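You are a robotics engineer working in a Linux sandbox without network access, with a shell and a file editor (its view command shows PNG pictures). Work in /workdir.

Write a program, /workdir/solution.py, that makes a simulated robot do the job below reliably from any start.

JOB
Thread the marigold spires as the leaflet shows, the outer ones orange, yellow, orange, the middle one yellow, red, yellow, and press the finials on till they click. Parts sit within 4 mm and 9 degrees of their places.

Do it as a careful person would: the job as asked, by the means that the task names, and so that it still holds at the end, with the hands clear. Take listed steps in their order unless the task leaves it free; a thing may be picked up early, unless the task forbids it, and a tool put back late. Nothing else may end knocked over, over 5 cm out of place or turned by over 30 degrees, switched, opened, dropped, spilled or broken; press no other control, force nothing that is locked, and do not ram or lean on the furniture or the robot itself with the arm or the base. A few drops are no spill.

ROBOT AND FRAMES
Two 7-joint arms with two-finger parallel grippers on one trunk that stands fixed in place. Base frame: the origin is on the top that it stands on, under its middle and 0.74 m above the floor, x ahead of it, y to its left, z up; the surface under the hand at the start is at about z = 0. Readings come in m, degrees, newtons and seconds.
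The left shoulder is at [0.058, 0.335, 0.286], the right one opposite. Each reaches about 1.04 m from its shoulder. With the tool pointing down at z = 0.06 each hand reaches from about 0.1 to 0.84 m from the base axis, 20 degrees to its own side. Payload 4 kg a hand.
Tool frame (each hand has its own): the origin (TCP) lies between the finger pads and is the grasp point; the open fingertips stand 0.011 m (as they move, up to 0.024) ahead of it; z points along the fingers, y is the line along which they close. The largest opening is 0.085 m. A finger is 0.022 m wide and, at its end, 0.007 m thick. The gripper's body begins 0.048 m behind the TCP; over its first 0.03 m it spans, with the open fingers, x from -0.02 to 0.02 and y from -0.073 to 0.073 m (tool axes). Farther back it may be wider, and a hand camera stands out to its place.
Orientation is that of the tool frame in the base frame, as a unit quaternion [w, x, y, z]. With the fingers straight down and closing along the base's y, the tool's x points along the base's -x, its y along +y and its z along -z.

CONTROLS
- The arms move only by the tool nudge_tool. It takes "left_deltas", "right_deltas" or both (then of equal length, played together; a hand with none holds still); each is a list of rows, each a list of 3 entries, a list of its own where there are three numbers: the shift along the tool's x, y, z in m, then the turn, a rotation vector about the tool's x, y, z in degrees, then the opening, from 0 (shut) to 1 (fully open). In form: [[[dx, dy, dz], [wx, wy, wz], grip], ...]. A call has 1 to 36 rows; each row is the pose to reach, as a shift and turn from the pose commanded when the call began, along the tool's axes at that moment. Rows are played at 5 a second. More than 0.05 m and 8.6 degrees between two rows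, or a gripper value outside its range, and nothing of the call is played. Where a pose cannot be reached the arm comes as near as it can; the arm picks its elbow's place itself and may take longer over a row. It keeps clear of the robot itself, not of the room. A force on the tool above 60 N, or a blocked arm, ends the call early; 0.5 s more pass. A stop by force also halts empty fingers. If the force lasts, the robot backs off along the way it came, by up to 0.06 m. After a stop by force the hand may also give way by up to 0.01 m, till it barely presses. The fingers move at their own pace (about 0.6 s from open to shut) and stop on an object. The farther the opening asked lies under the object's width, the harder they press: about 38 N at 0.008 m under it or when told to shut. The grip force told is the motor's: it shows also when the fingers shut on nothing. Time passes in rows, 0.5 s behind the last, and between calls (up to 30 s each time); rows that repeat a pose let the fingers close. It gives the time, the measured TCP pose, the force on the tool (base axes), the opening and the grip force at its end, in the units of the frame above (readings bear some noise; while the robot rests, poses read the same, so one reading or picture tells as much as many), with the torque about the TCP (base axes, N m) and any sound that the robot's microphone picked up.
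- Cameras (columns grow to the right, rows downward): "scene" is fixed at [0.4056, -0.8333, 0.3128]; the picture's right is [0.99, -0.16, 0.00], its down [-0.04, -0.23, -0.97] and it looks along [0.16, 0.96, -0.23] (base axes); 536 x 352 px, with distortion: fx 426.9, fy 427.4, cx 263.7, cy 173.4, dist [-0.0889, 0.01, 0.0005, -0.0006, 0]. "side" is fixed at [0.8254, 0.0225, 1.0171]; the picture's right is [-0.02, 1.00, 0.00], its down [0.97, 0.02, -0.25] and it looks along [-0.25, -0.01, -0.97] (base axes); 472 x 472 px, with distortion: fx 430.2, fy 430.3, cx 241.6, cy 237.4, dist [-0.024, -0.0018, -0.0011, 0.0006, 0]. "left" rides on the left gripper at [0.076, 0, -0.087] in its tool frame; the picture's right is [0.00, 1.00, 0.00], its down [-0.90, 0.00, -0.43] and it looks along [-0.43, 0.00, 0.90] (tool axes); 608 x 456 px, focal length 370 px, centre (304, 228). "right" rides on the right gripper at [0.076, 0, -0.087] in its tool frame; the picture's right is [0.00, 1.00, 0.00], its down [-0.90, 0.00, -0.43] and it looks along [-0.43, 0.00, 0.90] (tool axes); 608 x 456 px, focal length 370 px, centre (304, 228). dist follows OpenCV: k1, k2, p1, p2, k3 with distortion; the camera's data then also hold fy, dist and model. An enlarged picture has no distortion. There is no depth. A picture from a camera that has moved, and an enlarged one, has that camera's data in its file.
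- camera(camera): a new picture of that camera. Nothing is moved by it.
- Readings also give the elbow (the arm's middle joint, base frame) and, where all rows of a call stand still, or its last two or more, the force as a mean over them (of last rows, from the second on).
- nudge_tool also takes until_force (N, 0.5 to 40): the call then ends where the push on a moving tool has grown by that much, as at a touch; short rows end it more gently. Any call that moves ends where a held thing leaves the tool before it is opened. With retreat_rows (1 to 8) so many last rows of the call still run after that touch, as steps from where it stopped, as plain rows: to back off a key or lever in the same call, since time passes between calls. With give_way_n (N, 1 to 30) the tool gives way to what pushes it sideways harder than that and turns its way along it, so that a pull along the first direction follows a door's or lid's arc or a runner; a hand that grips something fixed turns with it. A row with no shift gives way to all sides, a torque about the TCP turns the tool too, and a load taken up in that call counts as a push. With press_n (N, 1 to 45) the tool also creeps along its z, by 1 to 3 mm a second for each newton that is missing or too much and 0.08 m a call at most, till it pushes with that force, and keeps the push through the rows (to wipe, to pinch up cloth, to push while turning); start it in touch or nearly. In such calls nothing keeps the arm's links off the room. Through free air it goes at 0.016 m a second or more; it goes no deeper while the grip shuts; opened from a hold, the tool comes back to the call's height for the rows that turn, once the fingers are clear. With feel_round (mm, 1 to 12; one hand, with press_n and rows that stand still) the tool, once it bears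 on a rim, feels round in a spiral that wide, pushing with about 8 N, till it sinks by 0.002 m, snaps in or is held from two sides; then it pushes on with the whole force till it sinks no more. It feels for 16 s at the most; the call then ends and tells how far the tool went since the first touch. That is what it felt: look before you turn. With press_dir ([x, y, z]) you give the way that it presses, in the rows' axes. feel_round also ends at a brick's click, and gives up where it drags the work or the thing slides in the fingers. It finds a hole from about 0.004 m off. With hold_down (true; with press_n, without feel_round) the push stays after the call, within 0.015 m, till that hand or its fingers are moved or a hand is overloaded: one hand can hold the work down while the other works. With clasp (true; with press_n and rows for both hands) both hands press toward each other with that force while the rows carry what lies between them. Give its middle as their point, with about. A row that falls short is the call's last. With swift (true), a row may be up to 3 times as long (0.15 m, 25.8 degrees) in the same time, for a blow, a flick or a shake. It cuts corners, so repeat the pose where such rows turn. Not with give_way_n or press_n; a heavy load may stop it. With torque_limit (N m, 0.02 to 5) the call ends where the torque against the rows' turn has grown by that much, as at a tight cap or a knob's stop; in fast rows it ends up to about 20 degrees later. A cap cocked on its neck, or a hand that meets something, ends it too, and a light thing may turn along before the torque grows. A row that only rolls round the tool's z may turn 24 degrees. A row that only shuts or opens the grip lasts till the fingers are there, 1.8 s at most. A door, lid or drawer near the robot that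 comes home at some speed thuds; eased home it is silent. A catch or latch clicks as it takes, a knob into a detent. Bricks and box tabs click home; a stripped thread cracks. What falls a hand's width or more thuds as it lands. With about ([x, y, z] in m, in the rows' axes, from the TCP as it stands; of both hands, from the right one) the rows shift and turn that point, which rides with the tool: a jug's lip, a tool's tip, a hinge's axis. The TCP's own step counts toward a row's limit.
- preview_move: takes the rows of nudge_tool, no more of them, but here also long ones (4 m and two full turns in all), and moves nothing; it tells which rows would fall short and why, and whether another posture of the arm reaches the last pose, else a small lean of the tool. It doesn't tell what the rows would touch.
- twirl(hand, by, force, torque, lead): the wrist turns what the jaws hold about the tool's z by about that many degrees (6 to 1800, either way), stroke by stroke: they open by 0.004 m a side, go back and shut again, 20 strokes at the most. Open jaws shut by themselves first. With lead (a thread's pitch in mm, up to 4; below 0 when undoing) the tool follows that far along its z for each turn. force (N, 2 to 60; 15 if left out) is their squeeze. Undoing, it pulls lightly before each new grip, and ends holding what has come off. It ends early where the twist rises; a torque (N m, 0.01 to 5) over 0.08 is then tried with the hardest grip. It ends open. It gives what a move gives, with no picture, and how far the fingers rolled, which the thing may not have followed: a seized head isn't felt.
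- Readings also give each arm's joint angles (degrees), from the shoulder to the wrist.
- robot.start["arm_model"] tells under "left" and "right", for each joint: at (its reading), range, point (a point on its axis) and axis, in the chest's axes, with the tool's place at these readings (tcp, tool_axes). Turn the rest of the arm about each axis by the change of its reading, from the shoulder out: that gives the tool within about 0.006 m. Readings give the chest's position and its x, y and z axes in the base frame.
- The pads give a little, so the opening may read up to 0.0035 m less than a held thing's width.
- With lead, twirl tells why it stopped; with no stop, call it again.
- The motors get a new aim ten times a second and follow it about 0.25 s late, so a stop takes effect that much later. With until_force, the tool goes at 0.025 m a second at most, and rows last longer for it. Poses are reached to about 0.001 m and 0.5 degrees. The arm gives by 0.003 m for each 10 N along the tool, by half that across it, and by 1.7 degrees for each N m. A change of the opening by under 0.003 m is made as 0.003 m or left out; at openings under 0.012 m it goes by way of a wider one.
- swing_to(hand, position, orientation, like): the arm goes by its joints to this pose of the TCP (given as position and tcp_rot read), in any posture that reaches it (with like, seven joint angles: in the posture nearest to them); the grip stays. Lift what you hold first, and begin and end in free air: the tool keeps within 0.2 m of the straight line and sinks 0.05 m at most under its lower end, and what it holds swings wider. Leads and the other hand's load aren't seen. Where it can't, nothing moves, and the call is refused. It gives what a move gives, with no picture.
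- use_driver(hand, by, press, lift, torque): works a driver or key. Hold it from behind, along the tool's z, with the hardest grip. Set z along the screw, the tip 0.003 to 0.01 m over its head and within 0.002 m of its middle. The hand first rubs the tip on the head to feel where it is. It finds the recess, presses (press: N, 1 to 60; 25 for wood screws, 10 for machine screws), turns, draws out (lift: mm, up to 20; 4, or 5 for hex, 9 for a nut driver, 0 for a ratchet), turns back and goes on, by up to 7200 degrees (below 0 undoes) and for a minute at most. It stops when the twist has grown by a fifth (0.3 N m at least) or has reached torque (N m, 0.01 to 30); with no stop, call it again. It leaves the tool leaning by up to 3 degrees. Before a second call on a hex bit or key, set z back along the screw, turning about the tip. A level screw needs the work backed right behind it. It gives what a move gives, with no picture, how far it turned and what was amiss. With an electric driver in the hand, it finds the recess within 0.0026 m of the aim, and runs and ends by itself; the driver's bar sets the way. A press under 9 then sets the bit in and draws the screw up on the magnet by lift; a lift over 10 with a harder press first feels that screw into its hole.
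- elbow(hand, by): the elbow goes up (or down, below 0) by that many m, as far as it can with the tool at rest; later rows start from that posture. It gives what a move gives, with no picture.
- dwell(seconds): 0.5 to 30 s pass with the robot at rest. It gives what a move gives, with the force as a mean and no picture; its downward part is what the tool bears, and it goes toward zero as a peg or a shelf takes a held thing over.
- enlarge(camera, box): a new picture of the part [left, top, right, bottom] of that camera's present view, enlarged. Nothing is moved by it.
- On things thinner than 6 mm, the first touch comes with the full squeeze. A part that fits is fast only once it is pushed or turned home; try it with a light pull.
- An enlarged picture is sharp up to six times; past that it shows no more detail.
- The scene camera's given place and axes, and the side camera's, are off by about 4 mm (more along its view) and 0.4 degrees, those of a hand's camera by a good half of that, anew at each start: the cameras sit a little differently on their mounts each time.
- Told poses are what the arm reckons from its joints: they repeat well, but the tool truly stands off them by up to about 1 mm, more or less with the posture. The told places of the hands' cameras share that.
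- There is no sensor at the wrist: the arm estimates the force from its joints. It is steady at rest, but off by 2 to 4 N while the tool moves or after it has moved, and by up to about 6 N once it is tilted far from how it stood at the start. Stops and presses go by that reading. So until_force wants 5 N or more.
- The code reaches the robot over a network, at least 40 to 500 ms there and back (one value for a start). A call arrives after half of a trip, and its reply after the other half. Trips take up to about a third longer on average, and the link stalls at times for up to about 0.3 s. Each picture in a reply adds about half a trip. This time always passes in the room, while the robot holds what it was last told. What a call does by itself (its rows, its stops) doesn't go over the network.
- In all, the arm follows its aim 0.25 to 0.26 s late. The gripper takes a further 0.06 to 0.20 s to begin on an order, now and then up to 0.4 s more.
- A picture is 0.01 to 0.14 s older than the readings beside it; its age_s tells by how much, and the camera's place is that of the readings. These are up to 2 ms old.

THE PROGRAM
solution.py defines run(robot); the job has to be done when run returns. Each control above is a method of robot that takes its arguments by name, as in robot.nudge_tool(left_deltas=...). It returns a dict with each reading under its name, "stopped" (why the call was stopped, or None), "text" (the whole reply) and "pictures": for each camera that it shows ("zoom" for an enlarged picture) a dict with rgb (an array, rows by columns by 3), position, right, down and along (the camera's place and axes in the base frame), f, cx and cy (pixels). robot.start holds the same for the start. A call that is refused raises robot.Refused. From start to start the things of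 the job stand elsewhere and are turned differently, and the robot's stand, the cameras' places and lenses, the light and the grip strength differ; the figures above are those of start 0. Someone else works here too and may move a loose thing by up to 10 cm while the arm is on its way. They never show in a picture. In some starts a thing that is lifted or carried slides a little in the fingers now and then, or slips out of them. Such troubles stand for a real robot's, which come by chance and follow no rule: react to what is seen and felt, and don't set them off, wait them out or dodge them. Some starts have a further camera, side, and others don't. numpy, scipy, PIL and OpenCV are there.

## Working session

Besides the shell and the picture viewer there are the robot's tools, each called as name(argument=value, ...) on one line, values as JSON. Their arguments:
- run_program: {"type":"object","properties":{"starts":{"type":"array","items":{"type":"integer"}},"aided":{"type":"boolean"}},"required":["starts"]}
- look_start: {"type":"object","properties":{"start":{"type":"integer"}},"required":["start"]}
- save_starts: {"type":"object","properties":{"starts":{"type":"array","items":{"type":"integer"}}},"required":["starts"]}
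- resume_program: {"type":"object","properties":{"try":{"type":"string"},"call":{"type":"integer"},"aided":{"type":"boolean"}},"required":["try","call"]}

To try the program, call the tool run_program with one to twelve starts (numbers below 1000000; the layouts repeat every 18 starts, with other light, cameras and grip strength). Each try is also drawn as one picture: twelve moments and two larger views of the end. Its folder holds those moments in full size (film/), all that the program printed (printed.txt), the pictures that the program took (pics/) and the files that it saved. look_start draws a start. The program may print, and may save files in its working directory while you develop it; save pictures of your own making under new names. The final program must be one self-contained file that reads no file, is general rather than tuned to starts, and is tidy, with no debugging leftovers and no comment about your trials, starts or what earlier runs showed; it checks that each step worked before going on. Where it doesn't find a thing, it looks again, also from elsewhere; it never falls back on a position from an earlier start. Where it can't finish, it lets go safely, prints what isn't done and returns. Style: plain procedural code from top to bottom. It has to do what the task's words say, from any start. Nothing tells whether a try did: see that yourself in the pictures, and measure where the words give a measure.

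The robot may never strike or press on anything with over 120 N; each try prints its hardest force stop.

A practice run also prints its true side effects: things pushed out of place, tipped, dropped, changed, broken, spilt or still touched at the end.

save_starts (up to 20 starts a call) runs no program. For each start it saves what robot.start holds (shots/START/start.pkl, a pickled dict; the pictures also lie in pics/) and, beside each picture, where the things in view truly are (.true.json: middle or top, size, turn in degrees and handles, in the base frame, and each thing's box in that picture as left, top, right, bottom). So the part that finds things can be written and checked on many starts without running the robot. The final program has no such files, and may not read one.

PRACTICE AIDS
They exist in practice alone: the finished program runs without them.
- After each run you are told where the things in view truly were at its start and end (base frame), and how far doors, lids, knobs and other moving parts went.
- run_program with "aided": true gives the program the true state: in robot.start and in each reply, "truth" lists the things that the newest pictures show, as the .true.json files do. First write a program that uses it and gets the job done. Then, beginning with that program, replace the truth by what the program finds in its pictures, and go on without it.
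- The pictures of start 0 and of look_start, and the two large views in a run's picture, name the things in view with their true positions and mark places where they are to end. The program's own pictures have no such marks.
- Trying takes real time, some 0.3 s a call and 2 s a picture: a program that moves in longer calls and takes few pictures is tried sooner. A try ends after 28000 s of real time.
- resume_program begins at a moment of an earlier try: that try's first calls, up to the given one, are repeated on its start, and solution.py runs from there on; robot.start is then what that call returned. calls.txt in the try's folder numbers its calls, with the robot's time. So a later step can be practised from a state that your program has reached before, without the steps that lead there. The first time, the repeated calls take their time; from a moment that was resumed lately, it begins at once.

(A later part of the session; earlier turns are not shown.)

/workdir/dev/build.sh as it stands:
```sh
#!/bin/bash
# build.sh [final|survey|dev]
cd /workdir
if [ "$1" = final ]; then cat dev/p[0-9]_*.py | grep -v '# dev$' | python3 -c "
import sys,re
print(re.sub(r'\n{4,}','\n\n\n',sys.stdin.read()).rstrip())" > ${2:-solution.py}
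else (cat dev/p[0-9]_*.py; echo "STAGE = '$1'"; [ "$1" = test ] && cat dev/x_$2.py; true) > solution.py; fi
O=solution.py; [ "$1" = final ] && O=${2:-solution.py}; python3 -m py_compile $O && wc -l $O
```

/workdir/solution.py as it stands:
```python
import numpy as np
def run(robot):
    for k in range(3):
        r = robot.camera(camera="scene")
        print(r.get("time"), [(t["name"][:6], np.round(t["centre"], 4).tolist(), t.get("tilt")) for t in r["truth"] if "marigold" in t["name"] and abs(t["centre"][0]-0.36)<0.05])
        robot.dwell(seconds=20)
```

View /tmp/m.png

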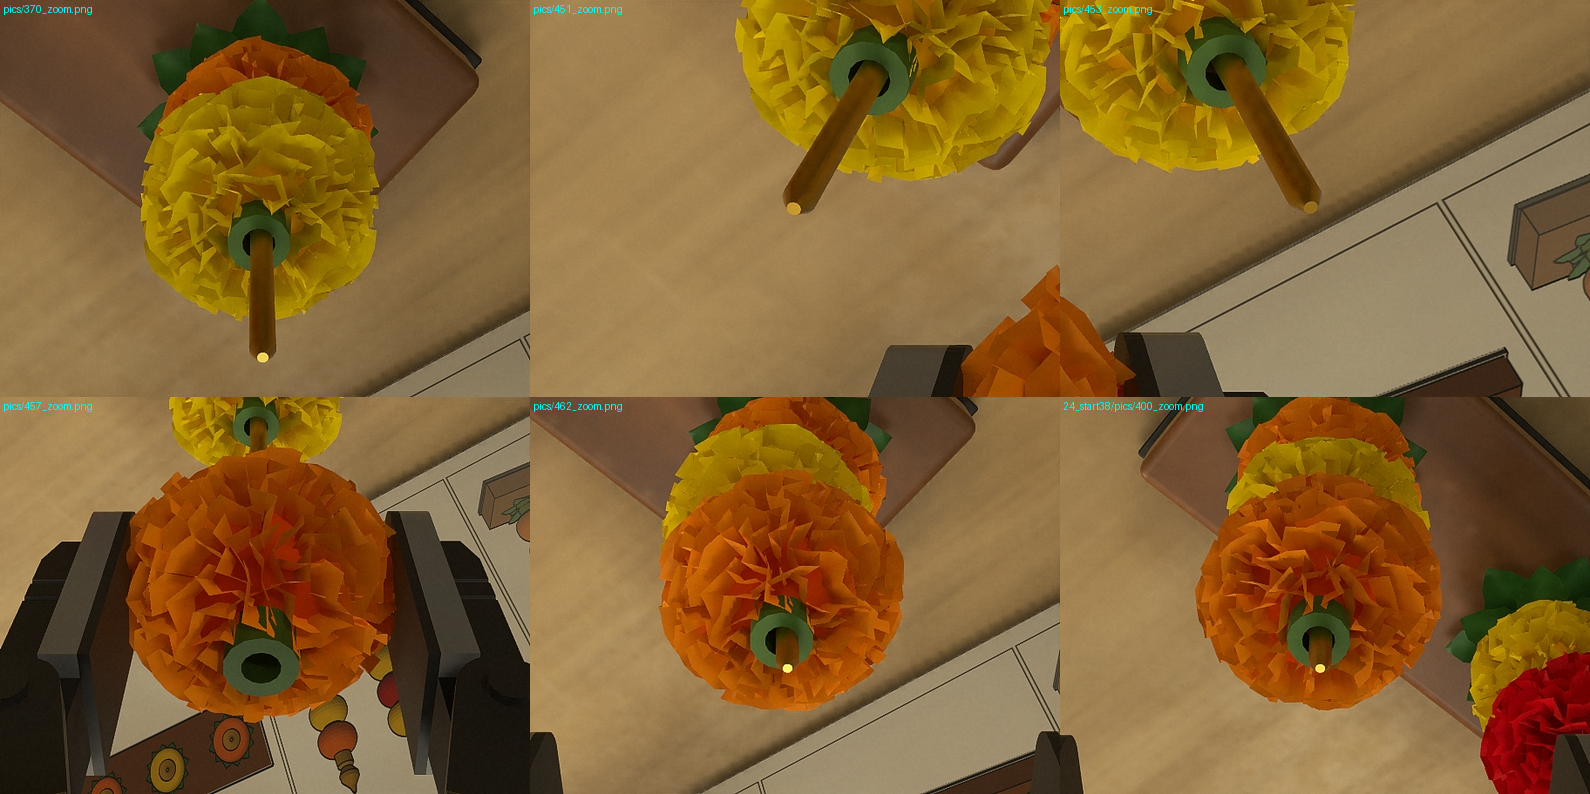

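```bash
cd /workdir; dev/build.sh dev; cmp solution.py /tmp/sol_dev.py && echo same; cat dev/p3_plan.py
```

```text
1543 solution.py
same
# ---------------------------------------------------------------- room for the hand, reach of the arm

def fingertip(opening):
    """How far the fingertips stand ahead of the TCP."""
    return np.interp(opening, [0.25, 0.36, 0.56, 0.76, 1], [0.0237, 0.0234, 0.0211, 0.0174, 0.0108])


def finger_corners(opening):
    return np.array([[x, side * (opening * FULL_OPENING / 2 + y), fingertip(opening)]
                     for x in (-0.011, 0, 0.011) for y in (0, 0.007) for side in (-1, 1)])


def hand_balls(opening):
    """Balls (x, y, z, radius) in tool axes that cover the fingers, the hand, its camera and the wrist."""
    gap, tip = opening * FULL_OPENING / 2, fingertip(opening)
    half = [(x, gap + 0.0035, tip - back, 0.004) for x in (-0.0075, 0.0075) for back in (0.0035, 0.014, 0.026)]
    half += [(0, gap + 0.004, tip - 0.022, 0.011), (0, gap + 0.008, tip - 0.042, 0.014),
             (0, gap + 0.019, tip - 0.06, 0.015), (0, 0.052, -0.066 - 0.02 * opening, 0.017),
             (0, 0.018, -0.068, 0.022), (0.055, 0.025, -0.147, 0.028)]
    centre = [(0.076, 0, -0.087, 0.025), (0.05, 0, -0.1, 0.02), (-0.035, 0, -0.09, 0.025), (0, 0, -0.11, 0.042)]
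    centre += [(0, 0, -back, 0.048) for back in (0.15, 0.19, 0.23, 0.27, 0.31)]
    return np.concatenate([half, np.multiply(half, [1, -1, 1, 1]), centre])


def box_distance(points, block):
    beyond = np.abs((points - block["centre"]) @ block["axes"]) - block["half"]
    return np.linalg.norm(np.maximum(beyond, 0), axis=-1) + np.minimum(beyond.max(axis=-1), 0)


def cylinder_distance(points, foot, axis, radius, height):
    along = (points - foot) @ axis
    sideways = np.linalg.norm(points - foot - along[..., None] * axis, axis=-1) - radius
    endways = np.abs(along - height / 2) - height / 2
    return np.hypot(np.maximum(sideways, 0), np.maximum(endways, 0)) + np.minimum(np.maximum(sideways, endways), 0)


def floor_at(job, points):
    """The height of what lies under the points: bench, mat or plinth."""
    height = np.zeros(points.shape[:-1])
    for slab in job.mats + [job.plinth]:
        over = (np.abs((points - slab["centre"]) @ slab["axes"]) < slab["half"] + 0.003)[..., :2].all(axis=-1)
        height = np.maximum(height, over * 2 * slab["half"][2])
    return height


def stack_top(rod):
    return PLINTH[2] + sum(SHAPES[kind]["height"] for kind in rod["parts"])


def cylinders(job, hand, ignore):
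    """The robot's posts, its resting upper arm, the loose parts and the spires as (foot, axis, radius, height)."""
    found = [(SHOULDER * SIDES[side] * [1, 1, 0], UP, *((0.06, 0.33) if side == hand else (0.085, 0.75)))
             for side in HANDS]
    found.append((np.zeros(3), UP, 0.05, 1.0))
    for part in job.parts:
        shape = SHAPES[part["kind"]]
        if part is not ignore:
            radius = shape["radius"] if part.get("measured") else max(shape["radius"] + 0.002, 0.022)
            found.append((part["foot"], part["axis"], radius, shape["height"]))
    for rod in job.rods:
        if rod is not ignore:
            base = rod["tip"] * [1, 1, 0]
            found.append((base, UP, 0.0275, min(stack_top(rod), 0.14)))
            found.append((base, UP, 0.012, SPIRE_TOP) if "finial" in rod["parts"] else (base, UP, 0.005, ROD_TIP))
    return found


def joints_for(hand, poses):
    """For each pose the arm's joint angles with the elbow up. The right arm mirrors the left."""
    mirror = SIDES[hand]
    places, rotations = (np.array(column) for column in zip(*poses))
    wrists = (places - WRIST_TO_TCP * rotations[:, :, 2]) * mirror - SHOULDER
    span = np.linalg.norm(wrists, axis=1)
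    bend, slack = np.degrees(np.arccos(np.clip(
        [(span ** 2 - UPPER_ARM ** 2 - FOREARM ** 2) / (2 * UPPER_ARM * FOREARM),
         (span ** 2 + UPPER_ARM ** 2 - FOREARM ** 2) / (2 * UPPER_ARM * span)], -1, 1)))
    bearing, lift = azimuth(wrists.T), angle(wrists, UP) - slack
    forearms = euler("ZY", np.column_stack([bearing, lift + bend]))
    wrist_turns = np.swapaxes(forearms, 1, 2) @ (rotations * np.outer(mirror, mirror)) @ turn(UP, 180)
    roll = np.degrees(np.arctan2(wrist_turns[:, 1, 2], wrist_turns[:, 0, 2]))
    twist = np.degrees(np.arctan2(wrist_turns[:, 2, 1], -wrist_turns[:, 2, 0]))
    return np.column_stack([-bearing, lift, 0 * lift, bend, roll, angle(wrist_turns[:, :, 2], UP), twist])


def arm_at(hand, joints):
    """For each row of joint angles the tool's place and orientation, the wrist and the elbow."""
    mirror = SIDES[hand]
    upper_arms = euler("ZYZ", joints[:, :3] * [-1, 1, 1])
    forearms = upper_arms @ euler("YZ", joints[:, 3:5])
    tools = forearms @ euler("YZ", joints[:, 5:] + [0, 180])
    elbows = SHOULDER + UPPER_ARM * upper_arms[:, :, 2]
    wrists = elbows + FOREARM * forearms[:, :, 2]
    places = wrists + WRIST_TO_TCP * tools[:, :, 2]
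    return places * mirror, tools * np.outer(mirror, mirror), wrists * mirror, elbows * mirror


def strain(joints):
    """How much of its handy range the arm uses; 1 is all of it. A straight wrist isn't handy."""
    return np.max(np.abs(joints - [0, 0, 0, 81, 0, 57, 0]) / [165, 120, 170, 61, 115, 55, 160], axis=1)


def body_balls(hand, joints, opening, held):
    """For each posture the centres of balls round hand, load and forearm; their radii; which aren't at the fingers."""
    places, rotations, wrists, elbows = arm_at(hand, joints)
    balls = hand_balls(opening)
    if held is not None:
        balls = np.vstack([balls, [*middle(held), 0.024]])
    forearm = wrists[:, None] + np.array([0.2, 0.4, 0.6])[:, None] * (elbows - wrists)[:, None]
    centres = np.concatenate([places[:, None] + np.einsum("nij,bj->nbi", rotations, balls[:, :3]), forearm], axis=1)
    return centres, np.concatenate([balls[:, 3], [0.06] * 3]), np.concatenate([balls[:, 2] < -0.03, [True] * 3])


def clearance(job, hand, joints, opening, ignore=None, held=None):
    """For each posture the least distance of hand, load and forearm from anything."""
    centres, radii, behind_fingers = body_balls(hand, joints, opening, held)
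    distances = [np.where(behind_fingers, centres[..., 2] - MAT[2], 1), box_distance(centres, job.plinth),
                 box_distance(centres, job.leaflet) - 0.012]
    distances += [cylinder_distance(centres, *cylinder) for cylinder in cylinders(job, hand, ignore)]
    return (np.min(distances, axis=0) - radii).min(axis=1)


def near_spires(job, hand, joints):
    """For each posture: whether the hand could meet the spires there, had someone pushed the plinth meanwhile."""
    top = SPIRE_TOP if any("finial" in rod["parts"] for rod in job.rods) else ROD_TIP
    zone = box(job.plinth["centre"] * [1, 1, 0], job.plinth["axes"], [0.44, 0.28, 2 * top + 0.02])
    centres, radii, _ = body_balls(hand, joints, job.grip[hand], job.held)
    return (box_distance(centres, zone) < radii).any(axis=1)


def awkwardness(job, hand, poses, opening, ignore=None):
    """A cost for each pose that grows as room or range run short, and is infinite where they are used up."""
    joints = joints_for(hand, poses)
    room, use = clearance(job, hand, joints, opening, ignore), strain(joints)
    cost = 4 * np.clip(1 - room / 0.025, 0, 1) ** 2 + 3 * np.clip(use / 0.3 - 7 / 3, 0, 1) ** 2
    return np.where((room > 0.002) & (use < 1), cost, np.inf)


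# ---------------------------------------------------------------- choosing grasps and ways

def grasp_poses(job, part, rotations):
    """For each orientation the deepest grasp whose fingertips clear the floor, and its bite (-1 for none)."""
    shape = SHAPES[part["kind"]]
    closed = 2 * shape["radius"] / FULL_OPENING
    corners = np.concatenate([finger_corners(shape["open"]), finger_corners(closed)])
    bites = np.arange(shape["bite"], shape["least_bite"] - 0.0031, -0.0005)
    toward_low_corner = 0.008 * rotations[:, 2, :1] * rotations[:, :, 0]
    places = ((part["foot"] + shape["grip_at"] * part["axis"] + toward_low_corner)[:, None]
              + (bites - fingertip(closed))[:, None] * rotations[:, None, :, 2])
    tips = places[:, :, None] + np.einsum("nij,cj->nci", rotations, corners)[:, None]
    clear = (tips[..., 2] > floor_at(job, tips) + 0.0015).all(axis=2)
    deepest = clear.argmax(axis=1)
    poses = list(zip(places[np.arange(len(places)), deepest], rotations))
    return poses, np.where(clear.any(axis=1), bites[deepest], -1)


def backed_off(pose, distance=0.05):
    return shifted(pose, -distance * pose[1][:, 2])


def holding_at(held, rotation, foot, axis=UP):
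    """The tool pose next to that orientation which puts the held part at this foot and axis."""
    rotation = align(rotation @ held["axis"], axis) @ rotation
    return foot - rotation @ held["foot"], rotation


def rod_poses(held, rod, rotation):
    """The poses at a rod: two from which it is sighted past the part, one just over its tip and one to let go in."""
    over = holding_at(held, rotation, rod["tip"] + 0.007 * UP)
    if held["kind"] == "finial":
        looks = [shifted(over, 0.01 * UP + side * over[1][:, 1]) for side in (0.025, -0.025)]
    else:
        looks = [(rod["tip"] - over[1] @ [0, side, 0.065], over[1]) for side in (-0.05, 0.05)]
    sink = min(ROD_TIP + 0.005 - stack_top(rod), over[0][2] - (ROD_TIP - 0.042))
    return looks + [over, shifted(over, -sink * UP)]


def placings(job, hand, held, rod):
    """The orientations in which this hand can put the held part on the rod, as (cost, orientation), best first."""
    rotations = pointing_down(np.arange(0, 360, 12))
    poses = [pose for rotation in rotations for pose in rod_poses(held, rod, rotation)]
    costs = awkwardness(job, hand, poses, SHAPES[held["kind"]]["open"], rod).reshape(-1, 4).max(axis=1)
    return [(costs[i], poses[4 * i][1]) for i in np.argsort(costs) if np.isfinite(costs[i])]


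def grasps(job, part, rod):
    """The ways to take the part, best first, each with what follows: the rod, the other hand or a mat."""
    shape = SHAPES[part["kind"]]
    frame = align(UP, part["axis"])
    found = []
    for slant in range(-168, 181, 12):
        rotations = frame @ pointing_down(azimuth(part["axis"]) + np.arange(0, 360, 7.5), slant)
        rotations = rotations[rotations[:, 2, 2] < -0.6]
        if len(rotations) == 0:
            continue
        poses, bites = grasp_poses(job, part, rotations)
        detour = 17 + abs(abs(slant) - next(iter(shape["rests"]))) / 8 + 2 * (slant > 96)
        stages = [stage for pose in poses for stage in (pose, backed_off(pose), shifted(pose, 0.04 * UP))]
        for hand in HANDS:
            costs = awkwardness(job, hand, stages, shape["open"], part).reshape(-1, 3).max(axis=1)
            costs += 400 * (shape["bite"] - bites) + 8 * np.abs(rotations[:, 2, 1]) + 2 * (hand != job.hand)
            costs += turn_between(pose_of(job, hand)[1], rotations) / 150
            for failed in part.get("failed", []):
                costs += 20 * (turn_between(failed, rotations) < 20)
            usable = np.flatnonzero(np.isfinite(costs) & (bites > -1))
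            onward = []
            if len(usable) and slant in shape["slants"]:
                onward = placings(job, hand, in_tool(part, poses[usable[0]]), rod)
            for i in usable:
                if onward and bites[i] > shape["least_bite"] - 0.0001:
                    then, extra = "rod", onward[0][0] + shape["slants"].index(slant)
                elif abs(slant) > 150 and part["kind"] != "finial":
                    then, extra = "hand", 12 + (180 - abs(slant)) / 8
                else:
                    then, extra = "mat", detour + rotations[i, 2, 2]
                found.append(dict(cost=costs[i] + extra, hand=hand, pose=poses[i], then=then))
                found[-1]["slant"] = slant  # dev
    return sorted(found, key=lambda grasp: grasp["cost"])


def meeting(job, giver, taker):
    """The best way for the hands to face each other, fingers crosswise: the giver's pose and the taker's axes."""
    opening, axis = SHAPES[job.held["kind"]]["open"], np.array([0, -1.0, 0]) * SIDES[giver]
    rotations = align(UP, axis) @ turn(UP, np.arange(0, 360, 15))
    giving = [holding_at(job.held, rotation, MEETING, axis) for rotation in rotations]
    taking = [(MEETING + 0.05 * axis, rotation @ np.diag([-1.0, 1, -1])) for rotation in rotations]
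    costs = [awkwardness(job, hand, poses, opening) + strain(joints_for(hand, poses))
             for hand, poses in ((giver, giving), (taker, taking))]
    i, j = min(((i, (i + quarter) % 24) for i in range(24) for quarter in (6, 18)),
               key=lambda pair: costs[0][pair[0]] + costs[1][pair[1]])
    return giving[i], taking[j][1]


def layings(job, rod):
    """The ways to lay the held part on a free spot of a mat, easy to take for the rod, best first.

    Each has three poses: above the spot, on it and backed off.
    """
    kind, shape = job.held["kind"], SHAPES[job.held["kind"]]
    steps = np.linspace(-0.08, 0.08, 7)
    grid = [mat["centre"] + mat["axes"] @ [x, y, MAT[2] / 2] for mat in job.mats for x in steps for y in steps]
    spots = []
    for spot in sorted(grid, key=lambda spot: np.linalg.norm(spot - [0.42, 0, 0])):
        if all(np.linalg.norm(spot - other) > 0.062 for other in spots + [middle(part) for part in job.parts]):
            spots.append(spot)
    level = turn(UP, -azimuth(pointing_down(0) @ job.held["axis"])) @ pointing_down(0)
    found = []
    for spot in spots[:5]:
        onward = None
        for yaw in range(0, 360, 30):
            for rank, (tilt, rise) in enumerate(shape["rests"].items()):
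                axis = heading(yaw, tilt)
                foot = spot + (rise + 0.0005) * UP - shape["height"] / 2 * axis
                pose = holding_at(job.held, turn(UP, yaw) @ level, foot, axis)
                poses = [shifted(pose, 0.04 * UP), pose, backed_off(pose)]
                cost = awkwardness(job, job.hand, poses, shape["open"]).max() + 3 * pose[1][2, 2]
                fingertips = pose[0] + finger_corners(shape["open"]) @ pose[1].T
                if np.isfinite(cost) and pose[1][2, 2] < -0.25 and fingertips[:, 2].min() > MAT[2] - 0.001:
                    if onward is None or kind == "finial":
                        lying = in_base(job.held, pose) if kind == "finial" else dict(kind=kind, foot=spot, axis=UP)
                        onward = min([grasp["cost"] for grasp in grasps(job, lying, rod)], default=99)
                    found.append((cost + onward + 8 * rank, poses))
                    break
    found.sort(key=lambda laying: laying[0])
    log("layings", [(round(float(c), 1), middle(in_base(job.held, p[1])).round(3).tolist(), in_base(job.held, p[1])["axis"].round(2).tolist()) for c, p in found[:3]])  # dev
    return [poses for _, poses in found]


def sweep(start, goal, step=0.044):
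    """Poses from start to goal along a line, turning evenly."""
    spin = Rotation.from_matrix(goal[1] @ start[1].T).as_rotvec()
    count = max(np.linalg.norm(goal[0] - start[0]) / step, turn_between(start[1], goal[1]) / 7.6)
    shares = np.linspace(0, 1, int(count) + 2)[1:, None]
    return list(zip(start[0] + shares * (goal[0] - start[0]),
                    Rotation.from_rotvec(shares * spin).as_matrix() @ start[1]))


def line_is_free(job, hand, start, goal, ignore):
    """Whether the straight way is in reach and no tighter than its ends."""
    joints = joints_for(hand, [start] + sweep(start, goal, step=0.01))
    room, use = clearance(job, hand, joints, job.grip[hand], ignore, job.held), strain(joints)
    return room.min() > min(room[0], room[-1], 0.01) - 0.003 and use.max() < max(use[0], use[-1], 1) + 0.01


def perches(job, hand, pose, ignore):
    """Poses in free air, straight over this one or drawn in toward the shoulder, as (length of way, pose)."""
    inward = unit((SHOULDER * SIDES[hand] - pose[0]) * [1, 1, 0])
    rises = np.unique(np.maximum(np.array([0.13, 0.18, 0.22, 0.26, 0.3, 0.35, 0.41]) - pose[0][2], 0))
    shifts = np.unique([rise * (UP + pull * inward) for rise in rises for pull in (0, 0.6, 1.2)], axis=0)
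    return [(np.linalg.norm(shift), shifted(pose, shift)) for shift in shifts
            if line_is_free(job, hand, pose, shifted(pose, shift), ignore)
            and strain(joints_for(hand, [shifted(pose, shift)]))[0] < 1]


def swing_risk(job, hand, first, last):
    """For a swing between two postures: 0 if it is free, 1 if it passes low beside the spires, else infinite."""
    joints = np.linspace(first, last, 8 + int(np.abs(last - first).max() / 3))
    room = clearance(job, hand, joints, job.grip[hand], None, job.held)
    if room.min() < 0.035 or arm_at(hand, joints)[0][:, 2].min() < 0.11:
        return np.inf
    return int(near_spires(job, hand, joints).any())
```

run_program(starts=[41,42,43,44,45,46,47,48,49,50], aided=false)

```text
start 41: the program ran to its end; ended at 835 s after 569 calls; force stops 0; side effects: none; picture: runs/029_start41/film.png
truly, at the start (base frame, m): teak plinth middle [0.503, 0.013, 0.075], turned 122.0 degrees; leaf ring middle [0.478, -0.277, 0.008], turned 142.0 degrees; leaf ring middle [0.314, -0.288, 0.016], turned 70.0 degrees; leaf ring middle [0.195, -0.187, 0.016], turned 163.0 degrees; orange silk marigold middle [0.755, 0.093, 0.024], turned 147.0 degrees; yellow silk marigold middle [0.842, 0.227, 0.024], turned -173.0 degrees; orange silk marigold middle [0.798, 0.16, 0.024], turned -133.0 degrees; yellow silk marigold middle [0.775, 0.27, 0.024], turned -93.0 degrees; red silk marigold middle [0.726, 0.342, 0.024], turned 78.0 degrees; yellow silk marigold middle [0.621, 0.18, 0.024], turned -13.0 degrees; orange silk marigold middle [0.688, 0.136, 0.024], turned 27.0 degrees; yellow silk marigold middle [0.664, 0.247, 0.024], turned 67.0 degrees; orange silk marigold middle [0.731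, 0.203, 0.024], turned 107.0 degrees; brass finial middle [0.371, -0.299, 0.019], turned 148.0 degrees; brass finial middle [0.349, -0.203, 0.019], turned 178.0 degrees; brass finial middle [0.395, -0.132, 0.019], turned -22.0 degrees
truly, at the end (base frame, m): teak plinth middle [0.503, 0.013, 0.075], turned 122.0 degrees; leaf ring middle [0.458, 0.085, 0.036], turned 145.0 degrees; leaf ring middle [0.548, -0.06, 0.036], turned 57.0 degrees; leaf ring middle [0.502, 0.013, 0.036], turned 159.0 degrees; orange silk marigold middle [0.459, 0.085, 0.06], turned 129.0 degrees; yellow silk marigold middle [0.547, -0.06, 0.092], turned 136.0 degrees; orange silk marigold middle [0.549, -0.059, 0.06], turned -151.0 degrees; yellow silk marigold middle [0.503, 0.013, 0.06], turned -119.0 degrees; red silk marigold middle [0.503, 0.012, 0.092], turned 58.0 degrees; yellow silk marigold middle [0.458, 0.084, 0.092], turned -28.0 degrees; orange silk marigold middle [0.458, 0.084, 0.124], turned 30.0 degrees; yellow silk marigold middle [0.503, 0.012, 0.124], turned 40.0 degrees; orange silk marigold middle [0.548, -0.06, 0.124], turned -2.0 degrees; brass finial middle [0.548, -0.06, 0.162], turned -70.0 degrees; brass finial middle [0.503, 0.013, 0.162], turned -153.0 degrees; brass finial middle [0.459, 0.085, 0.162], turned 45.0 degrees
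end t=835 surveys 2 troubles 1

start 42: the program ran to its end; ended at 979 s after 696 calls; force stops 0; side effects: none; picture: runs/029_start42/film.png
truly, at the start (base frame, m): teak plinth middle [0.499, 0.069, 0.075], turned -124.0 degrees; leaf ring middle [0.188, -0.171, 0.014], turned 19.0 degrees; leaf ring middle [0.305, -0.202, 0.016], turned 97.0 degrees; leaf ring middle [0.404, -0.321, 0.013], turned -29.0 degrees; orange silk marigold middle [0.746, 0.118, 0.024], turned 131.0 degrees; yellow silk marigold middle [0.867, 0.222, 0.024], turned 171.0 degrees; orange silk marigold middle [0.807, 0.17, 0.024], turned -149.0 degrees; yellow silk marigold middle [0.815, 0.283, 0.024], turned -109.0 degrees; red silk marigold middle [0.736, 0.372, 0.024], turned 102.0 degrees; yellow silk marigold middle [0.642, 0.24, 0.024], turned -29.0 degrees; orange silk marigold middle [0.694, 0.179, 0.024], turned 11.0 degrees; yellow silk marigold middle [0.703, 0.292, 0.024], turned 51.0 degrees; orange silk marigold middle [0.755, 0.231, 0.024], turned 91.0 degrees; brass finial middle [0.249, -0.135, 0.018], turned 1.0 degrees; brass finial middle [0.346, -0.141, 0.018], turned -151.0 degrees; brass finial middle [0.536, -0.238, 0.011], turned 125.0 degrees
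truly, at the end (base frame, m): teak plinth middle [0.499, 0.069, 0.075], turned -124.0 degrees; leaf ring middle [0.5, 0.069, 0.036], turned 30.0 degrees; leaf ring middle [0.452, -0.001, 0.036], turned 96.0 degrees; leaf ring middle [0.546, 0.139, 0.036], turned -147.0 degrees; orange silk marigold middle [0.451, -0.002, 0.124], turned 108.0 degrees; yellow silk marigold middle [0.451, -0.002, 0.092], turned -154.0 degrees; orange silk marigold middle [0.547, 0.14, 0.06], turned -142.0 degrees; yellow silk marigold middle [0.5, 0.068, 0.124], turned -104.0 degrees; red silk marigold middle [0.499, 0.069, 0.092], turned 64.0 degrees; yellow silk marigold middle [0.546, 0.139, 0.092], turned -34.0 degrees; orange silk marigold middle [0.452, -0.002, 0.06], turned 21.0 degrees; yellow silk marigold middle [0.499, 0.068, 0.06], turned 55.0 degrees; orange silk marigold middle [0.547, 0.139, 0.124], turned 94.0 degrees; brass finial middle [0.452, -0.002, 0.162], turned -129.0 degrees; brass finial middle [0.547, 0.139, 0.162], turned 171.0 degrees; brass finial middle [0.499, 0.069, 0.162], turned -117.0 degrees
end t=979 surveys 4 troubles 4

start 43: the program ran to its end; ended at 778 s after 562 calls; force stops 0; side effects: none; picture: runs/029_start43/film.png
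truly, at the start (base frame, m): teak plinth middle [0.45, 0.033, 0.075], turned 141.0 degrees; leaf ring middle [0.31, -0.214, 0.016], turned -85.0 degrees; leaf ring middle [0.243, -0.13, 0.013], turned 64.0 degrees; leaf ring middle [0.439, -0.223, 0.016], turned 25.0 degrees; orange silk marigold middle [0.744, 0.101, 0.024], turned 145.0 degrees; yellow silk marigold middle [0.848, 0.224, 0.024], turned -172.0 degrees; orange silk marigold middle [0.79, 0.167, 0.024], turned -135.0 degrees; yellow silk marigold middle [0.771, 0.278, 0.024], turned -95.0 degrees; red silk marigold middle [0.705, 0.324, 0.024], turned -55.0 degrees; yellow silk marigold middle [0.613, 0.193, 0.024], turned -15.0 degrees; orange silk marigold middle [0.679, 0.147, 0.024], turned 25.0 degrees; yellow silk marigold middle [0.659, 0.259, 0.024], turned 65.0 degrees; orange silk marigold middle [0.725, 0.213, 0.024], turned 105.0 degrees; brass finial middle [0.387, -0.327, 0.018], turned 77.0 degrees; brass finial middle [0.422, -0.302, 0.018], turned -29.0 degrees; brass finial middle [0.473, -0.108, 0.01], turned -100.0 degrees
truly, at the end (base frame, m): teak plinth middle [0.45, 0.033, 0.075], turned 141.0 degrees; leaf ring middle [0.451, 0.034, 0.036], turned -77.0 degrees; leaf ring middle [0.385, 0.087, 0.036], turned 64.0 degrees; leaf ring middle [0.517, -0.02, 0.036], turned 16.0 degrees; orange silk marigold middle [0.384, 0.087, 0.06], turned 131.0 degrees; yellow silk marigold middle [0.516, -0.02, 0.092], turned -142.0 degrees; orange silk marigold middle [0.516, -0.02, 0.124], turned -141.0 degrees; yellow silk marigold middle [0.451, 0.033, 0.06], turned -121.0 degrees; red silk marigold middle [0.45, 0.034, 0.092], turned -34.0 degrees; yellow silk marigold middle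 [0.45, 0.034, 0.124], turned -17.0 degrees; orange silk marigold middle [0.384, 0.086, 0.124], turned 29.0 degrees; yellow silk marigold middle [0.384, 0.087, 0.092], turned 73.0 degrees; orange silk marigold middle [0.516, -0.02, 0.06], turned 110.0 degrees; brass finial middle [0.45, 0.033, 0.162], turned 156.0 degrees; brass finial middle [0.516, -0.021, 0.162], turned -87.0 degrees; brass finial middle [0.384, 0.086, 0.162], turned 15.0 degrees
end t=778 surveys 1 troubles 0

start 44: the program ran to its end; ended at 747 s after 567 calls; force stops 0; side effects: none; picture: runs/029_start44/film.png
truly, at the start (base frame, m): teak plinth middle [0.499, 0.008, 0.075], turned 83.0 degrees; leaf ring middle [0.718, -0.257, 0.015], turned 65.0 degrees; leaf ring middle [0.464, -0.308, 0.013], turned 91.0 degrees; leaf ring middle [0.543, -0.268, 0.016], turned 10.0 degrees; orange silk marigold middle [0.664, 0.229, 0.024], turned -171.0 degrees; yellow silk marigold middle [0.64, 0.387, 0.024], turned -131.0 degrees; orange silk marigold middle [0.652, 0.308, 0.024], turned -91.0 degrees; yellow silk marigold middle [0.561, 0.375, 0.024], turned -51.0 degrees; red silk marigold middle [0.459, 0.371, 0.024], turned -10.0 degrees; yellow silk marigold middle [0.506, 0.204, 0.024], turned 29.0 degrees; orange silk marigold middle [0.585, 0.216, 0.024], turned 69.0 degrees; yellow silk marigold middle [0.494, 0.283, 0.024], turned 109.0 degrees; orange silk marigold middle [0.573, 0.295, 0.024], turned 149.0 degrees; brass finial middle [0.641, -0.404, 0.018], turned 12.0 degrees; brass finial middle [0.653, -0.352, 0.018], turned 135.0 degrees; brass finial middle [0.702, -0.134, 0.01], turned -109.0 degrees
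truly, at the end (base frame, m): teak plinth middle [0.499, 0.008, 0.075], turned 83.0 degrees; leaf ring middle [0.51, 0.092, 0.036], turned 59.0 degrees; leaf ring middle [0.499, 0.008, 0.036], turned 100.0 degrees; leaf ring middle [0.489, -0.077, 0.036], turned 0.0 degrees; orange silk marigold middle [0.509, 0.093, 0.06], turned -148.0 degrees; yellow silk marigold middle [0.499, 0.009, 0.124], turned -135.0 degrees; orange silk marigold middle [0.509, 0.093, 0.124], turned -97.0 degrees; yellow silk marigold middle [0.488, -0.076, 0.092], turned -44.0 degrees; red silk marigold middle [0.499, 0.008, 0.092], turned -1.0 degrees; yellow silk marigold middle [0.51, 0.092, 0.092], turned 25.0 degrees; orange silk marigold middle [0.489, -0.076, 0.124], turned 57.0 degrees; yellow silk marigold middle [0.498, 0.009, 0.06], turned 116.0 degrees; orange silk marigold middle [0.488, -0.075, 0.06], turned 151.0 degrees; brass finial middle [0.488, -0.076, 0.162], turned 93.0 degrees; brass finial middle [0.499, 0.008, 0.162], turned 128.0 degrees; brass finial middle [0.509, 0.093, 0.162], turned 9.0 degrees
end t=746 surveys 2 troubles 1

start 45: the program ran to its end; ended at 879 s after 636 calls; force stops 0; side effects: none; picture: runs/029_start45/film.png
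truly, at the start (base frame, m): teak plinth middle [0.479, 0.074, 0.075], turned -96.0 degrees; leaf ring middle [0.262, -0.212, 0.016], turned 135.0 degrees; leaf ring middle [0.304, -0.141, 0.016], turned 160.0 degrees; leaf ring middle [0.423, -0.122, 0.016], turned -63.0 degrees; orange silk marigold middle [0.741, 0.094, 0.024], turned 130.0 degrees; yellow silk marigold middle [0.864, 0.196, 0.024], turned 170.0 degrees; orange silk marigold middle [0.802, 0.145, 0.024], turned -150.0 degrees; yellow silk marigold middle [0.813, 0.258, 0.024], turned -110.0 degrees; red silk marigold middle [0.779, 0.349, 0.024], turned -36.0 degrees; yellow silk marigold middle [0.639, 0.218, 0.024], turned -30.0 degrees; orange silk marigold middle [0.69, 0.156, 0.024], turned 10.0 degrees; yellow silk marigold middle [0.7, 0.269, 0.024], turned 50.0 degrees; orange silk marigold middle [0.751, 0.207, 0.024], turned 90.0 degrees; brass finial middle [0.196, -0.199, 0.019], turned 102.0 degrees; brass finial middle [0.376, -0.237, 0.019], turned -158.0 degrees; brass finial middle [0.359, -0.175, 0.019], turned -68.0 degrees
truly, at the end (base frame, m): teak plinth middle [0.479, 0.074, 0.075], turned -96.0 degrees; leaf ring middle [0.47, -0.011, 0.036], turned 137.0 degrees; leaf ring middle [0.488, 0.159, 0.036], turned 173.0 degrees; leaf ring middle [0.479, 0.073, 0.036], turned -53.0 degrees; orange silk marigold middle [0.487, 0.158, 0.06], turned 126.0 degrees; yellow silk marigold middle [0.488, 0.159, 0.092], turned -164.0 degrees; orange silk marigold middle [0.47, -0.012, 0.124], turned -152.0 degrees; yellow silk marigold middle [0.48, 0.074, 0.06], turned -34.0 degrees; red silk marigold middle [0.48, 0.073, 0.092], turned -109.0 degrees; yellow silk marigold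 middle [0.47, -0.011, 0.092], turned -44.0 degrees; orange silk marigold middle [0.489, 0.158, 0.124], turned 10.0 degrees; yellow silk marigold middle [0.48, 0.073, 0.124], turned 49.0 degrees; orange silk marigold middle [0.471, -0.012, 0.06], turned 72.0 degrees; brass finial middle [0.488, 0.158, 0.162], turned -87.0 degrees; brass finial middle [0.479, 0.074, 0.162], turned 93.0 degrees; brass finial middle [0.47, -0.011, 0.162], turned -116.0 degrees
end t=879 surveys 3 troubles 1

start 46: the program ran to its end; ended at 876 s after 620 calls; force stops 0; side effects: none; picture: runs/029_start46/film.png
truly, at the start (base frame, m): teak plinth middle [0.553, 0.01, 0.075], turned -141.0 degrees; leaf ring middle [0.283, -0.259, 0.016], turned -170.0 degrees; leaf ring middle [0.221, -0.142, 0.014], turned 37.0 degrees; leaf ring middle [0.489, -0.224, 0.016], turned 130.0 degrees; orange silk marigold middle [0.733, 0.095, 0.024], turned 130.0 degrees; yellow silk marigold middle [0.854, 0.199, 0.024], turned 170.0 degrees; orange silk marigold middle [0.793, 0.147, 0.024], turned -150.0 degrees; yellow silk marigold middle [0.802, 0.259, 0.024], turned -110.0 degrees; red silk marigold middle [0.75, 0.32, 0.024], turned -70.0 degrees; yellow silk marigold middle [0.611, 0.204, 0.024], turned 145.0 degrees; orange silk marigold middle [0.681, 0.156, 0.024], turned 10.0 degrees; yellow silk marigold middle [0.69, 0.268, 0.024], turned 50.0 degrees; orange silk marigold middle [0.742, 0.207, 0.024], turned 90.0 degrees; brass finial middle [0.414, -0.363, 0.01], turned 145.0 degrees; brass finial middle [0.402, -0.192, 0.019], turned -63.0 degrees; brass finial middle [0.424, -0.148, 0.018], turned 172.0 degrees
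truly, at the end (base frame, m): teak plinth middle [0.553, 0.01, 0.075], turned -141.0 degrees; leaf ring middle [0.554, 0.01, 0.036], turned -168.0 degrees; leaf ring middle [0.62, 0.063, 0.036], turned 53.0 degrees; leaf ring middle [0.487, -0.044, 0.036], turned 108.0 degrees; orange silk marigold middle [0.619, 0.062, 0.06], turned 115.0 degrees; yellow silk marigold middle [0.553, 0.009, 0.124], turned 119.0 degrees; orange silk marigold middle [0.488, -0.044, 0.124], turned -154.0 degrees; yellow silk marigold middle [0.487, -0.043, 0.092], turned -113.0 degrees; red silk marigold middle [0.553, 0.01, 0.092], turned -67.0 degrees; yellow silk marigold middle [0.619, 0.063, 0.092], turned 152.0 degrees; orange silk marigold middle [0.486, -0.043, 0.06], turned 8.0 degrees; yellow silk marigold middle [0.552, 0.009, 0.06], turned 41.0 degrees; orange silk marigold middle [0.619, 0.063, 0.124], turned 96.0 degrees; brass finial middle [0.553, 0.01, 0.162], turned 45.0 degrees; brass finial middle [0.487, -0.044, 0.162], turned -122.0 degrees; brass finial middle [0.619, 0.063, 0.162], turned -27.0 degrees
end t=876 surveys 3 troubles 2

start 47: the program ran to its end; ended at 781 s after 535 calls; force stops 0; side effects: none; picture: runs/029_start47/film.png
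truly, at the start (base frame, m): teak plinth middle [0.535, 0.005, 0.075], turned 100.0 degrees; leaf ring middle [0.265, -0.123, 0.016], turned 47.0 degrees; leaf ring middle [0.418, -0.29, 0.016], turned 84.0 degrees; leaf ring middle [0.342, -0.031, 0.015], turned 1.0 degrees; orange silk marigold middle [0.703, 0.113, 0.024], turned 123.0 degrees; yellow silk marigold middle [0.837, 0.175, 0.024], turned -63.0 degrees; orange silk marigold middle [0.769, 0.157, 0.024], turned -157.0 degrees; yellow silk marigold middle [0.792, 0.268, 0.024], turned -117.0 degrees; red silk marigold middle [0.752, 0.354, 0.024], turned 31.0 degrees; yellow silk marigold middle [0.614, 0.247, 0.024], turned -37.0 degrees; orange silk marigold middle [0.658, 0.18, 0.024], turned 3.0 degrees; yellow silk marigold middle [0.681, 0.291, 0.024], turned 43.0 degrees; orange silk marigold middle [0.725, 0.224, 0.024], turned 83.0 degrees; brass finial middle [0.362, -0.242, 0.018], turned -166.0 degrees; brass finial middle [0.383, -0.202, 0.018], turned -123.0 degrees; brass finial middle [0.517, -0.252, 0.01], turned -49.0 degrees
truly, at the end (base frame, m): teak plinth middle [0.535, 0.005, 0.075], turned 100.0 degrees; leaf ring middle [0.535, 0.005, 0.036], turned 43.0 degrees; leaf ring middle [0.55, -0.079, 0.036], turned 86.0 degrees; leaf ring middle [0.52, 0.088, 0.036], turned -44.0 degrees; orange silk marigold middle [0.52, 0.088, 0.124], turned 125.0 degrees; yellow silk marigold middle [0.551, -0.079, 0.092], turned -56.0 degrees; orange silk marigold middle [0.549, -0.078, 0.124], turned -170.0 degrees; yellow silk marigold middle [0.536, 0.005, 0.06], turned -109.0 degrees; red silk marigold middle [0.534, 0.005, 0.092], turned 36.0 degrees; yellow silk marigold middle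 [0.536, 0.005, 0.124], turned -37.0 degrees; orange silk marigold middle [0.52, 0.088, 0.06], turned 5.0 degrees; yellow silk marigold middle [0.519, 0.089, 0.092], turned 41.0 degrees; orange silk marigold middle [0.549, -0.079, 0.06], turned 72.0 degrees; brass finial middle [0.535, 0.005, 0.162], turned 160.0 degrees; brass finial middle [0.519, 0.089, 0.162], turned 46.0 degrees; brass finial middle [0.55, -0.079, 0.162], turned -21.0 degrees
end t=781 surveys 1 troubles 0

start 48: the program ran to its end; ended at 811 s after 584 calls; force stops 0; side effects: none; picture: runs/029_start48/film.png
truly, at the start (base frame, m): teak plinth middle [0.568, -0.024, 0.075], turned 109.0 degrees; leaf ring middle [0.324, -0.191, 0.016], turned -3.0 degrees; leaf ring middle [0.241, -0.139, 0.015], turned 49.0 degrees; leaf ring middle [0.353, -0.053, 0.016], turned -10.0 degrees; orange silk marigold middle [0.74, 0.106, 0.024], turned 132.0 degrees; yellow silk marigold middle [0.859, 0.213, 0.024], turned 172.0 degrees; orange silk marigold middle [0.8, 0.16, 0.024], turned -148.0 degrees; yellow silk marigold middle [0.806, 0.273, 0.024], turned -108.0 degrees; red silk marigold middle [0.741, 0.362, 0.024], turned 79.0 degrees; yellow silk marigold middle [0.633, 0.225, 0.024], turned -28.0 degrees; orange silk marigold middle [0.687, 0.166, 0.024], turned 12.0 degrees; yellow silk marigold middle [0.693, 0.278, 0.024], turned 52.0 degrees; orange silk marigold middle [0.746, 0.219, 0.024], turned 92.0 degrees; brass finial middle [0.277, -0.273, 0.018], turned -41.0 degrees; brass finial middle [0.431, -0.331, 0.011], turned -30.0 degrees; brass finial middle [0.438, -0.243, 0.018], turned 113.0 degrees
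truly, at the end (base frame, m): teak plinth middle [0.568, -0.024, 0.075], turned 109.0 degrees; leaf ring middle [0.596, -0.105, 0.036], turned 16.0 degrees; leaf ring middle [0.54, 0.056, 0.036], turned 10.0 degrees; leaf ring middle [0.568, -0.025, 0.036], turned -5.0 degrees; orange silk marigold middle [0.597, -0.105, 0.124], turned 130.0 degrees; yellow silk marigold middle [0.568, -0.025, 0.124], turned 120.0 degrees; orange silk marigold middle [0.54, 0.055, 0.124], turned -151.0 degrees; yellow silk marigold middle [0.54, 0.055, 0.092], turned -150.0 degrees; red silk marigold middle [0.567, -0.023, 0.092], turned 76.0 degrees; yellow silk marigold middle [0.567, -0.023, 0.06], turned -48.0 degrees; orange silk marigold middle [0.597, -0.104, 0.06], turned 3.0 degrees; yellow silk marigold middle [0.595, -0.105, 0.092], turned 43.0 degrees; orange silk marigold middle [0.539, 0.056, 0.06], turned 101.0 degrees; brass finial middle [0.596, -0.105, 0.162], turned -170.0 degrees; brass finial middle [0.54, 0.056, 0.162], turned -62.0 degrees; brass finial middle [0.568, -0.024, 0.162], turned -170.0 degrees
end t=811 surveys 2 troubles 1

start 49: the program ran to its end; ended at 1123 s after 854 calls; force stops 0; side effects: none; picture: runs/029_start49/film.png
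truly, at the start (base frame, m): teak plinth middle [0.532, 0.1, 0.075], turned 95.0 degrees; leaf ring middle [0.252, -0.163, 0.016], turned -167.0 degrees; leaf ring middle [0.332, -0.268, 0.016], turned -132.0 degrees; leaf ring middle [0.314, 0.012, 0.016], turned -50.0 degrees; orange silk marigold middle [0.757, 0.17, 0.024], turned 135.0 degrees; yellow silk marigold middle [0.87, 0.283, 0.024], turned 175.0 degrees; orange silk marigold middle [0.813, 0.226, 0.024], turned -145.0 degrees; yellow silk marigold middle [0.813, 0.339, 0.024], turned -105.0 degrees; red silk marigold middle [0.767, 0.438, 0.024], turned 141.0 degrees; yellow silk marigold middle [0.643, 0.283, 0.024], turned -25.0 degrees; orange silk marigold middle [0.7, 0.226, 0.024], turned 15.0 degrees; yellow silk marigold middle [0.7, 0.339, 0.024], turned 55.0 degrees; orange silk marigold middle [0.757, 0.283, 0.024], turned 95.0 degrees; brass finial middle [0.383, -0.207, 0.019], turned 90.0 degrees; brass finial middle [0.41, -0.09, 0.018], turned -100.0 degrees; brass finial middle [0.497, -0.054, 0.01], turned -112.0 degrees
truly, at the end (base frame, m): teak plinth middle [0.532, 0.1, 0.075], turned 95.0 degrees; leaf ring middle [0.541, 0.015, 0.036], turned 174.0 degrees; leaf ring middle [0.524, 0.185, 0.036], turned -155.0 degrees; leaf ring middle [0.533, 0.1, 0.036], turned -65.0 degrees; orange silk marigold middle [0.539, 0.014, 0.124], turned 138.0 degrees; yellow silk marigold middle [0.532, 0.1, 0.06], turned -153.0 degrees; orange silk marigold middle [0.525, 0.184, 0.06], turned -159.0 degrees; yellow silk marigold middle [0.541, 0.016, 0.092], turned -107.0 degrees; red silk marigold middle [0.532, 0.1, 0.092], turned 132.0 degrees; yellow silk marigold middle [0.524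, 0.185, 0.092], turned -23.0 degrees; orange silk marigold middle [0.54, 0.015, 0.06], turned -6.0 degrees; yellow silk marigold middle [0.532, 0.101, 0.124], turned 64.0 degrees; orange silk marigold middle [0.523, 0.184, 0.124], turned 90.0 degrees; brass finial middle [0.532, 0.1, 0.162], turned 82.0 degrees; brass finial middle [0.54, 0.015, 0.162], turned -140.0 degrees; brass finial middle [0.497, -0.054, 0.01], turned -112.0 degrees
Stopped: no part (finial) could be got onto its rod
Not done on rod 3: finial
end t=1123 surveys 13 troubles 12

start 50: the program ran to its end; ended at 979 s after 599 calls; force stops 0; side effects: none; picture: runs/029_start50/film.png
truly, at the start (base frame, m): teak plinth middle [0.544, 0.149, 0.075], turned 112.0 degrees; leaf ring middle [0.95, 0.149, 0.016], turned -12.0 degrees; leaf ring middle [0.898, 0.248, 0.016], turned 137.0 degrees; leaf ring middle [0.735, 0.233, 0.016], turned 59.0 degrees; orange silk marigold middle [0.354, 0.283, 0.024], turned -97.0 degrees; yellow silk marigold middle [0.195, 0.302, 0.024], turned -57.0 degrees; orange silk marigold middle [0.274, 0.293, 0.024], turned -17.0 degrees; yellow silk marigold middle [0.185, 0.223, 0.024], turned 23.0 degrees; red silk marigold middle [0.155, 0.147, 0.024], turned -2.0 degrees; yellow silk marigold middle [0.334, 0.124, 0.024], turned 103.0 degrees; orange silk marigold middle [0.344, 0.204, 0.024], turned 143.0 degrees; yellow silk marigold middle [0.255, 0.134, 0.024], turned -177.0 degrees; orange silk marigold middle [0.265, 0.213, 0.024], turned -137.0 degrees; brass finial middle [0.945, 0.348, 0.019], turned 39.0 degrees; brass finial middle [0.826, 0.39, 0.01], turned -68.0 degrees; brass finial middle [0.767, 0.405, 0.01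], turned -69.0 degrees
truly, at the end (base frame, m): teak plinth middle [0.544, 0.149, 0.075], turned 112.0 degrees; leaf ring middle [0.511, 0.228, 0.036], turned 88.0 degrees; leaf ring middle [0.543, 0.149, 0.036], turned 113.0 degrees; leaf ring middle [0.575, 0.071, 0.036], turned 50.0 degrees; orange silk marigold middle [0.511, 0.228, 0.06], turned -164.0 degrees; yellow silk marigold middle [0.575, 0.07, 0.092], turned -98.0 degrees; orange silk marigold middle [0.513, 0.229, 0.124], turned 21.0 degrees; yellow silk marigold middle [0.543, 0.149, 0.06], turned 163.0 degrees; red silk marigold middle [0.543, 0.149, 0.092], turned -68.0 degrees; yellow silk marigold middle [0.512, 0.228, 0.092], turned 127.0 degrees; orange silk marigold middle [0.575, 0.071, 0.124], turned 143.0 degrees; yellow silk marigold middle [0.543, 0.15, 0.124], turned 176.0 degrees; orange silk marigold middle [0.575, 0.071, 0.06], turned -137.0 degrees; brass finial middle [0.512, 0.228, 0.162], turned 27.0 degrees; brass finial middle [0.575, 0.071, 0.162], turned -75.0 degrees; brass finial middle [0.544, 0.149, 0.162], turned 165.0 degrees
end t=979 surveys 1 troubles 0
```

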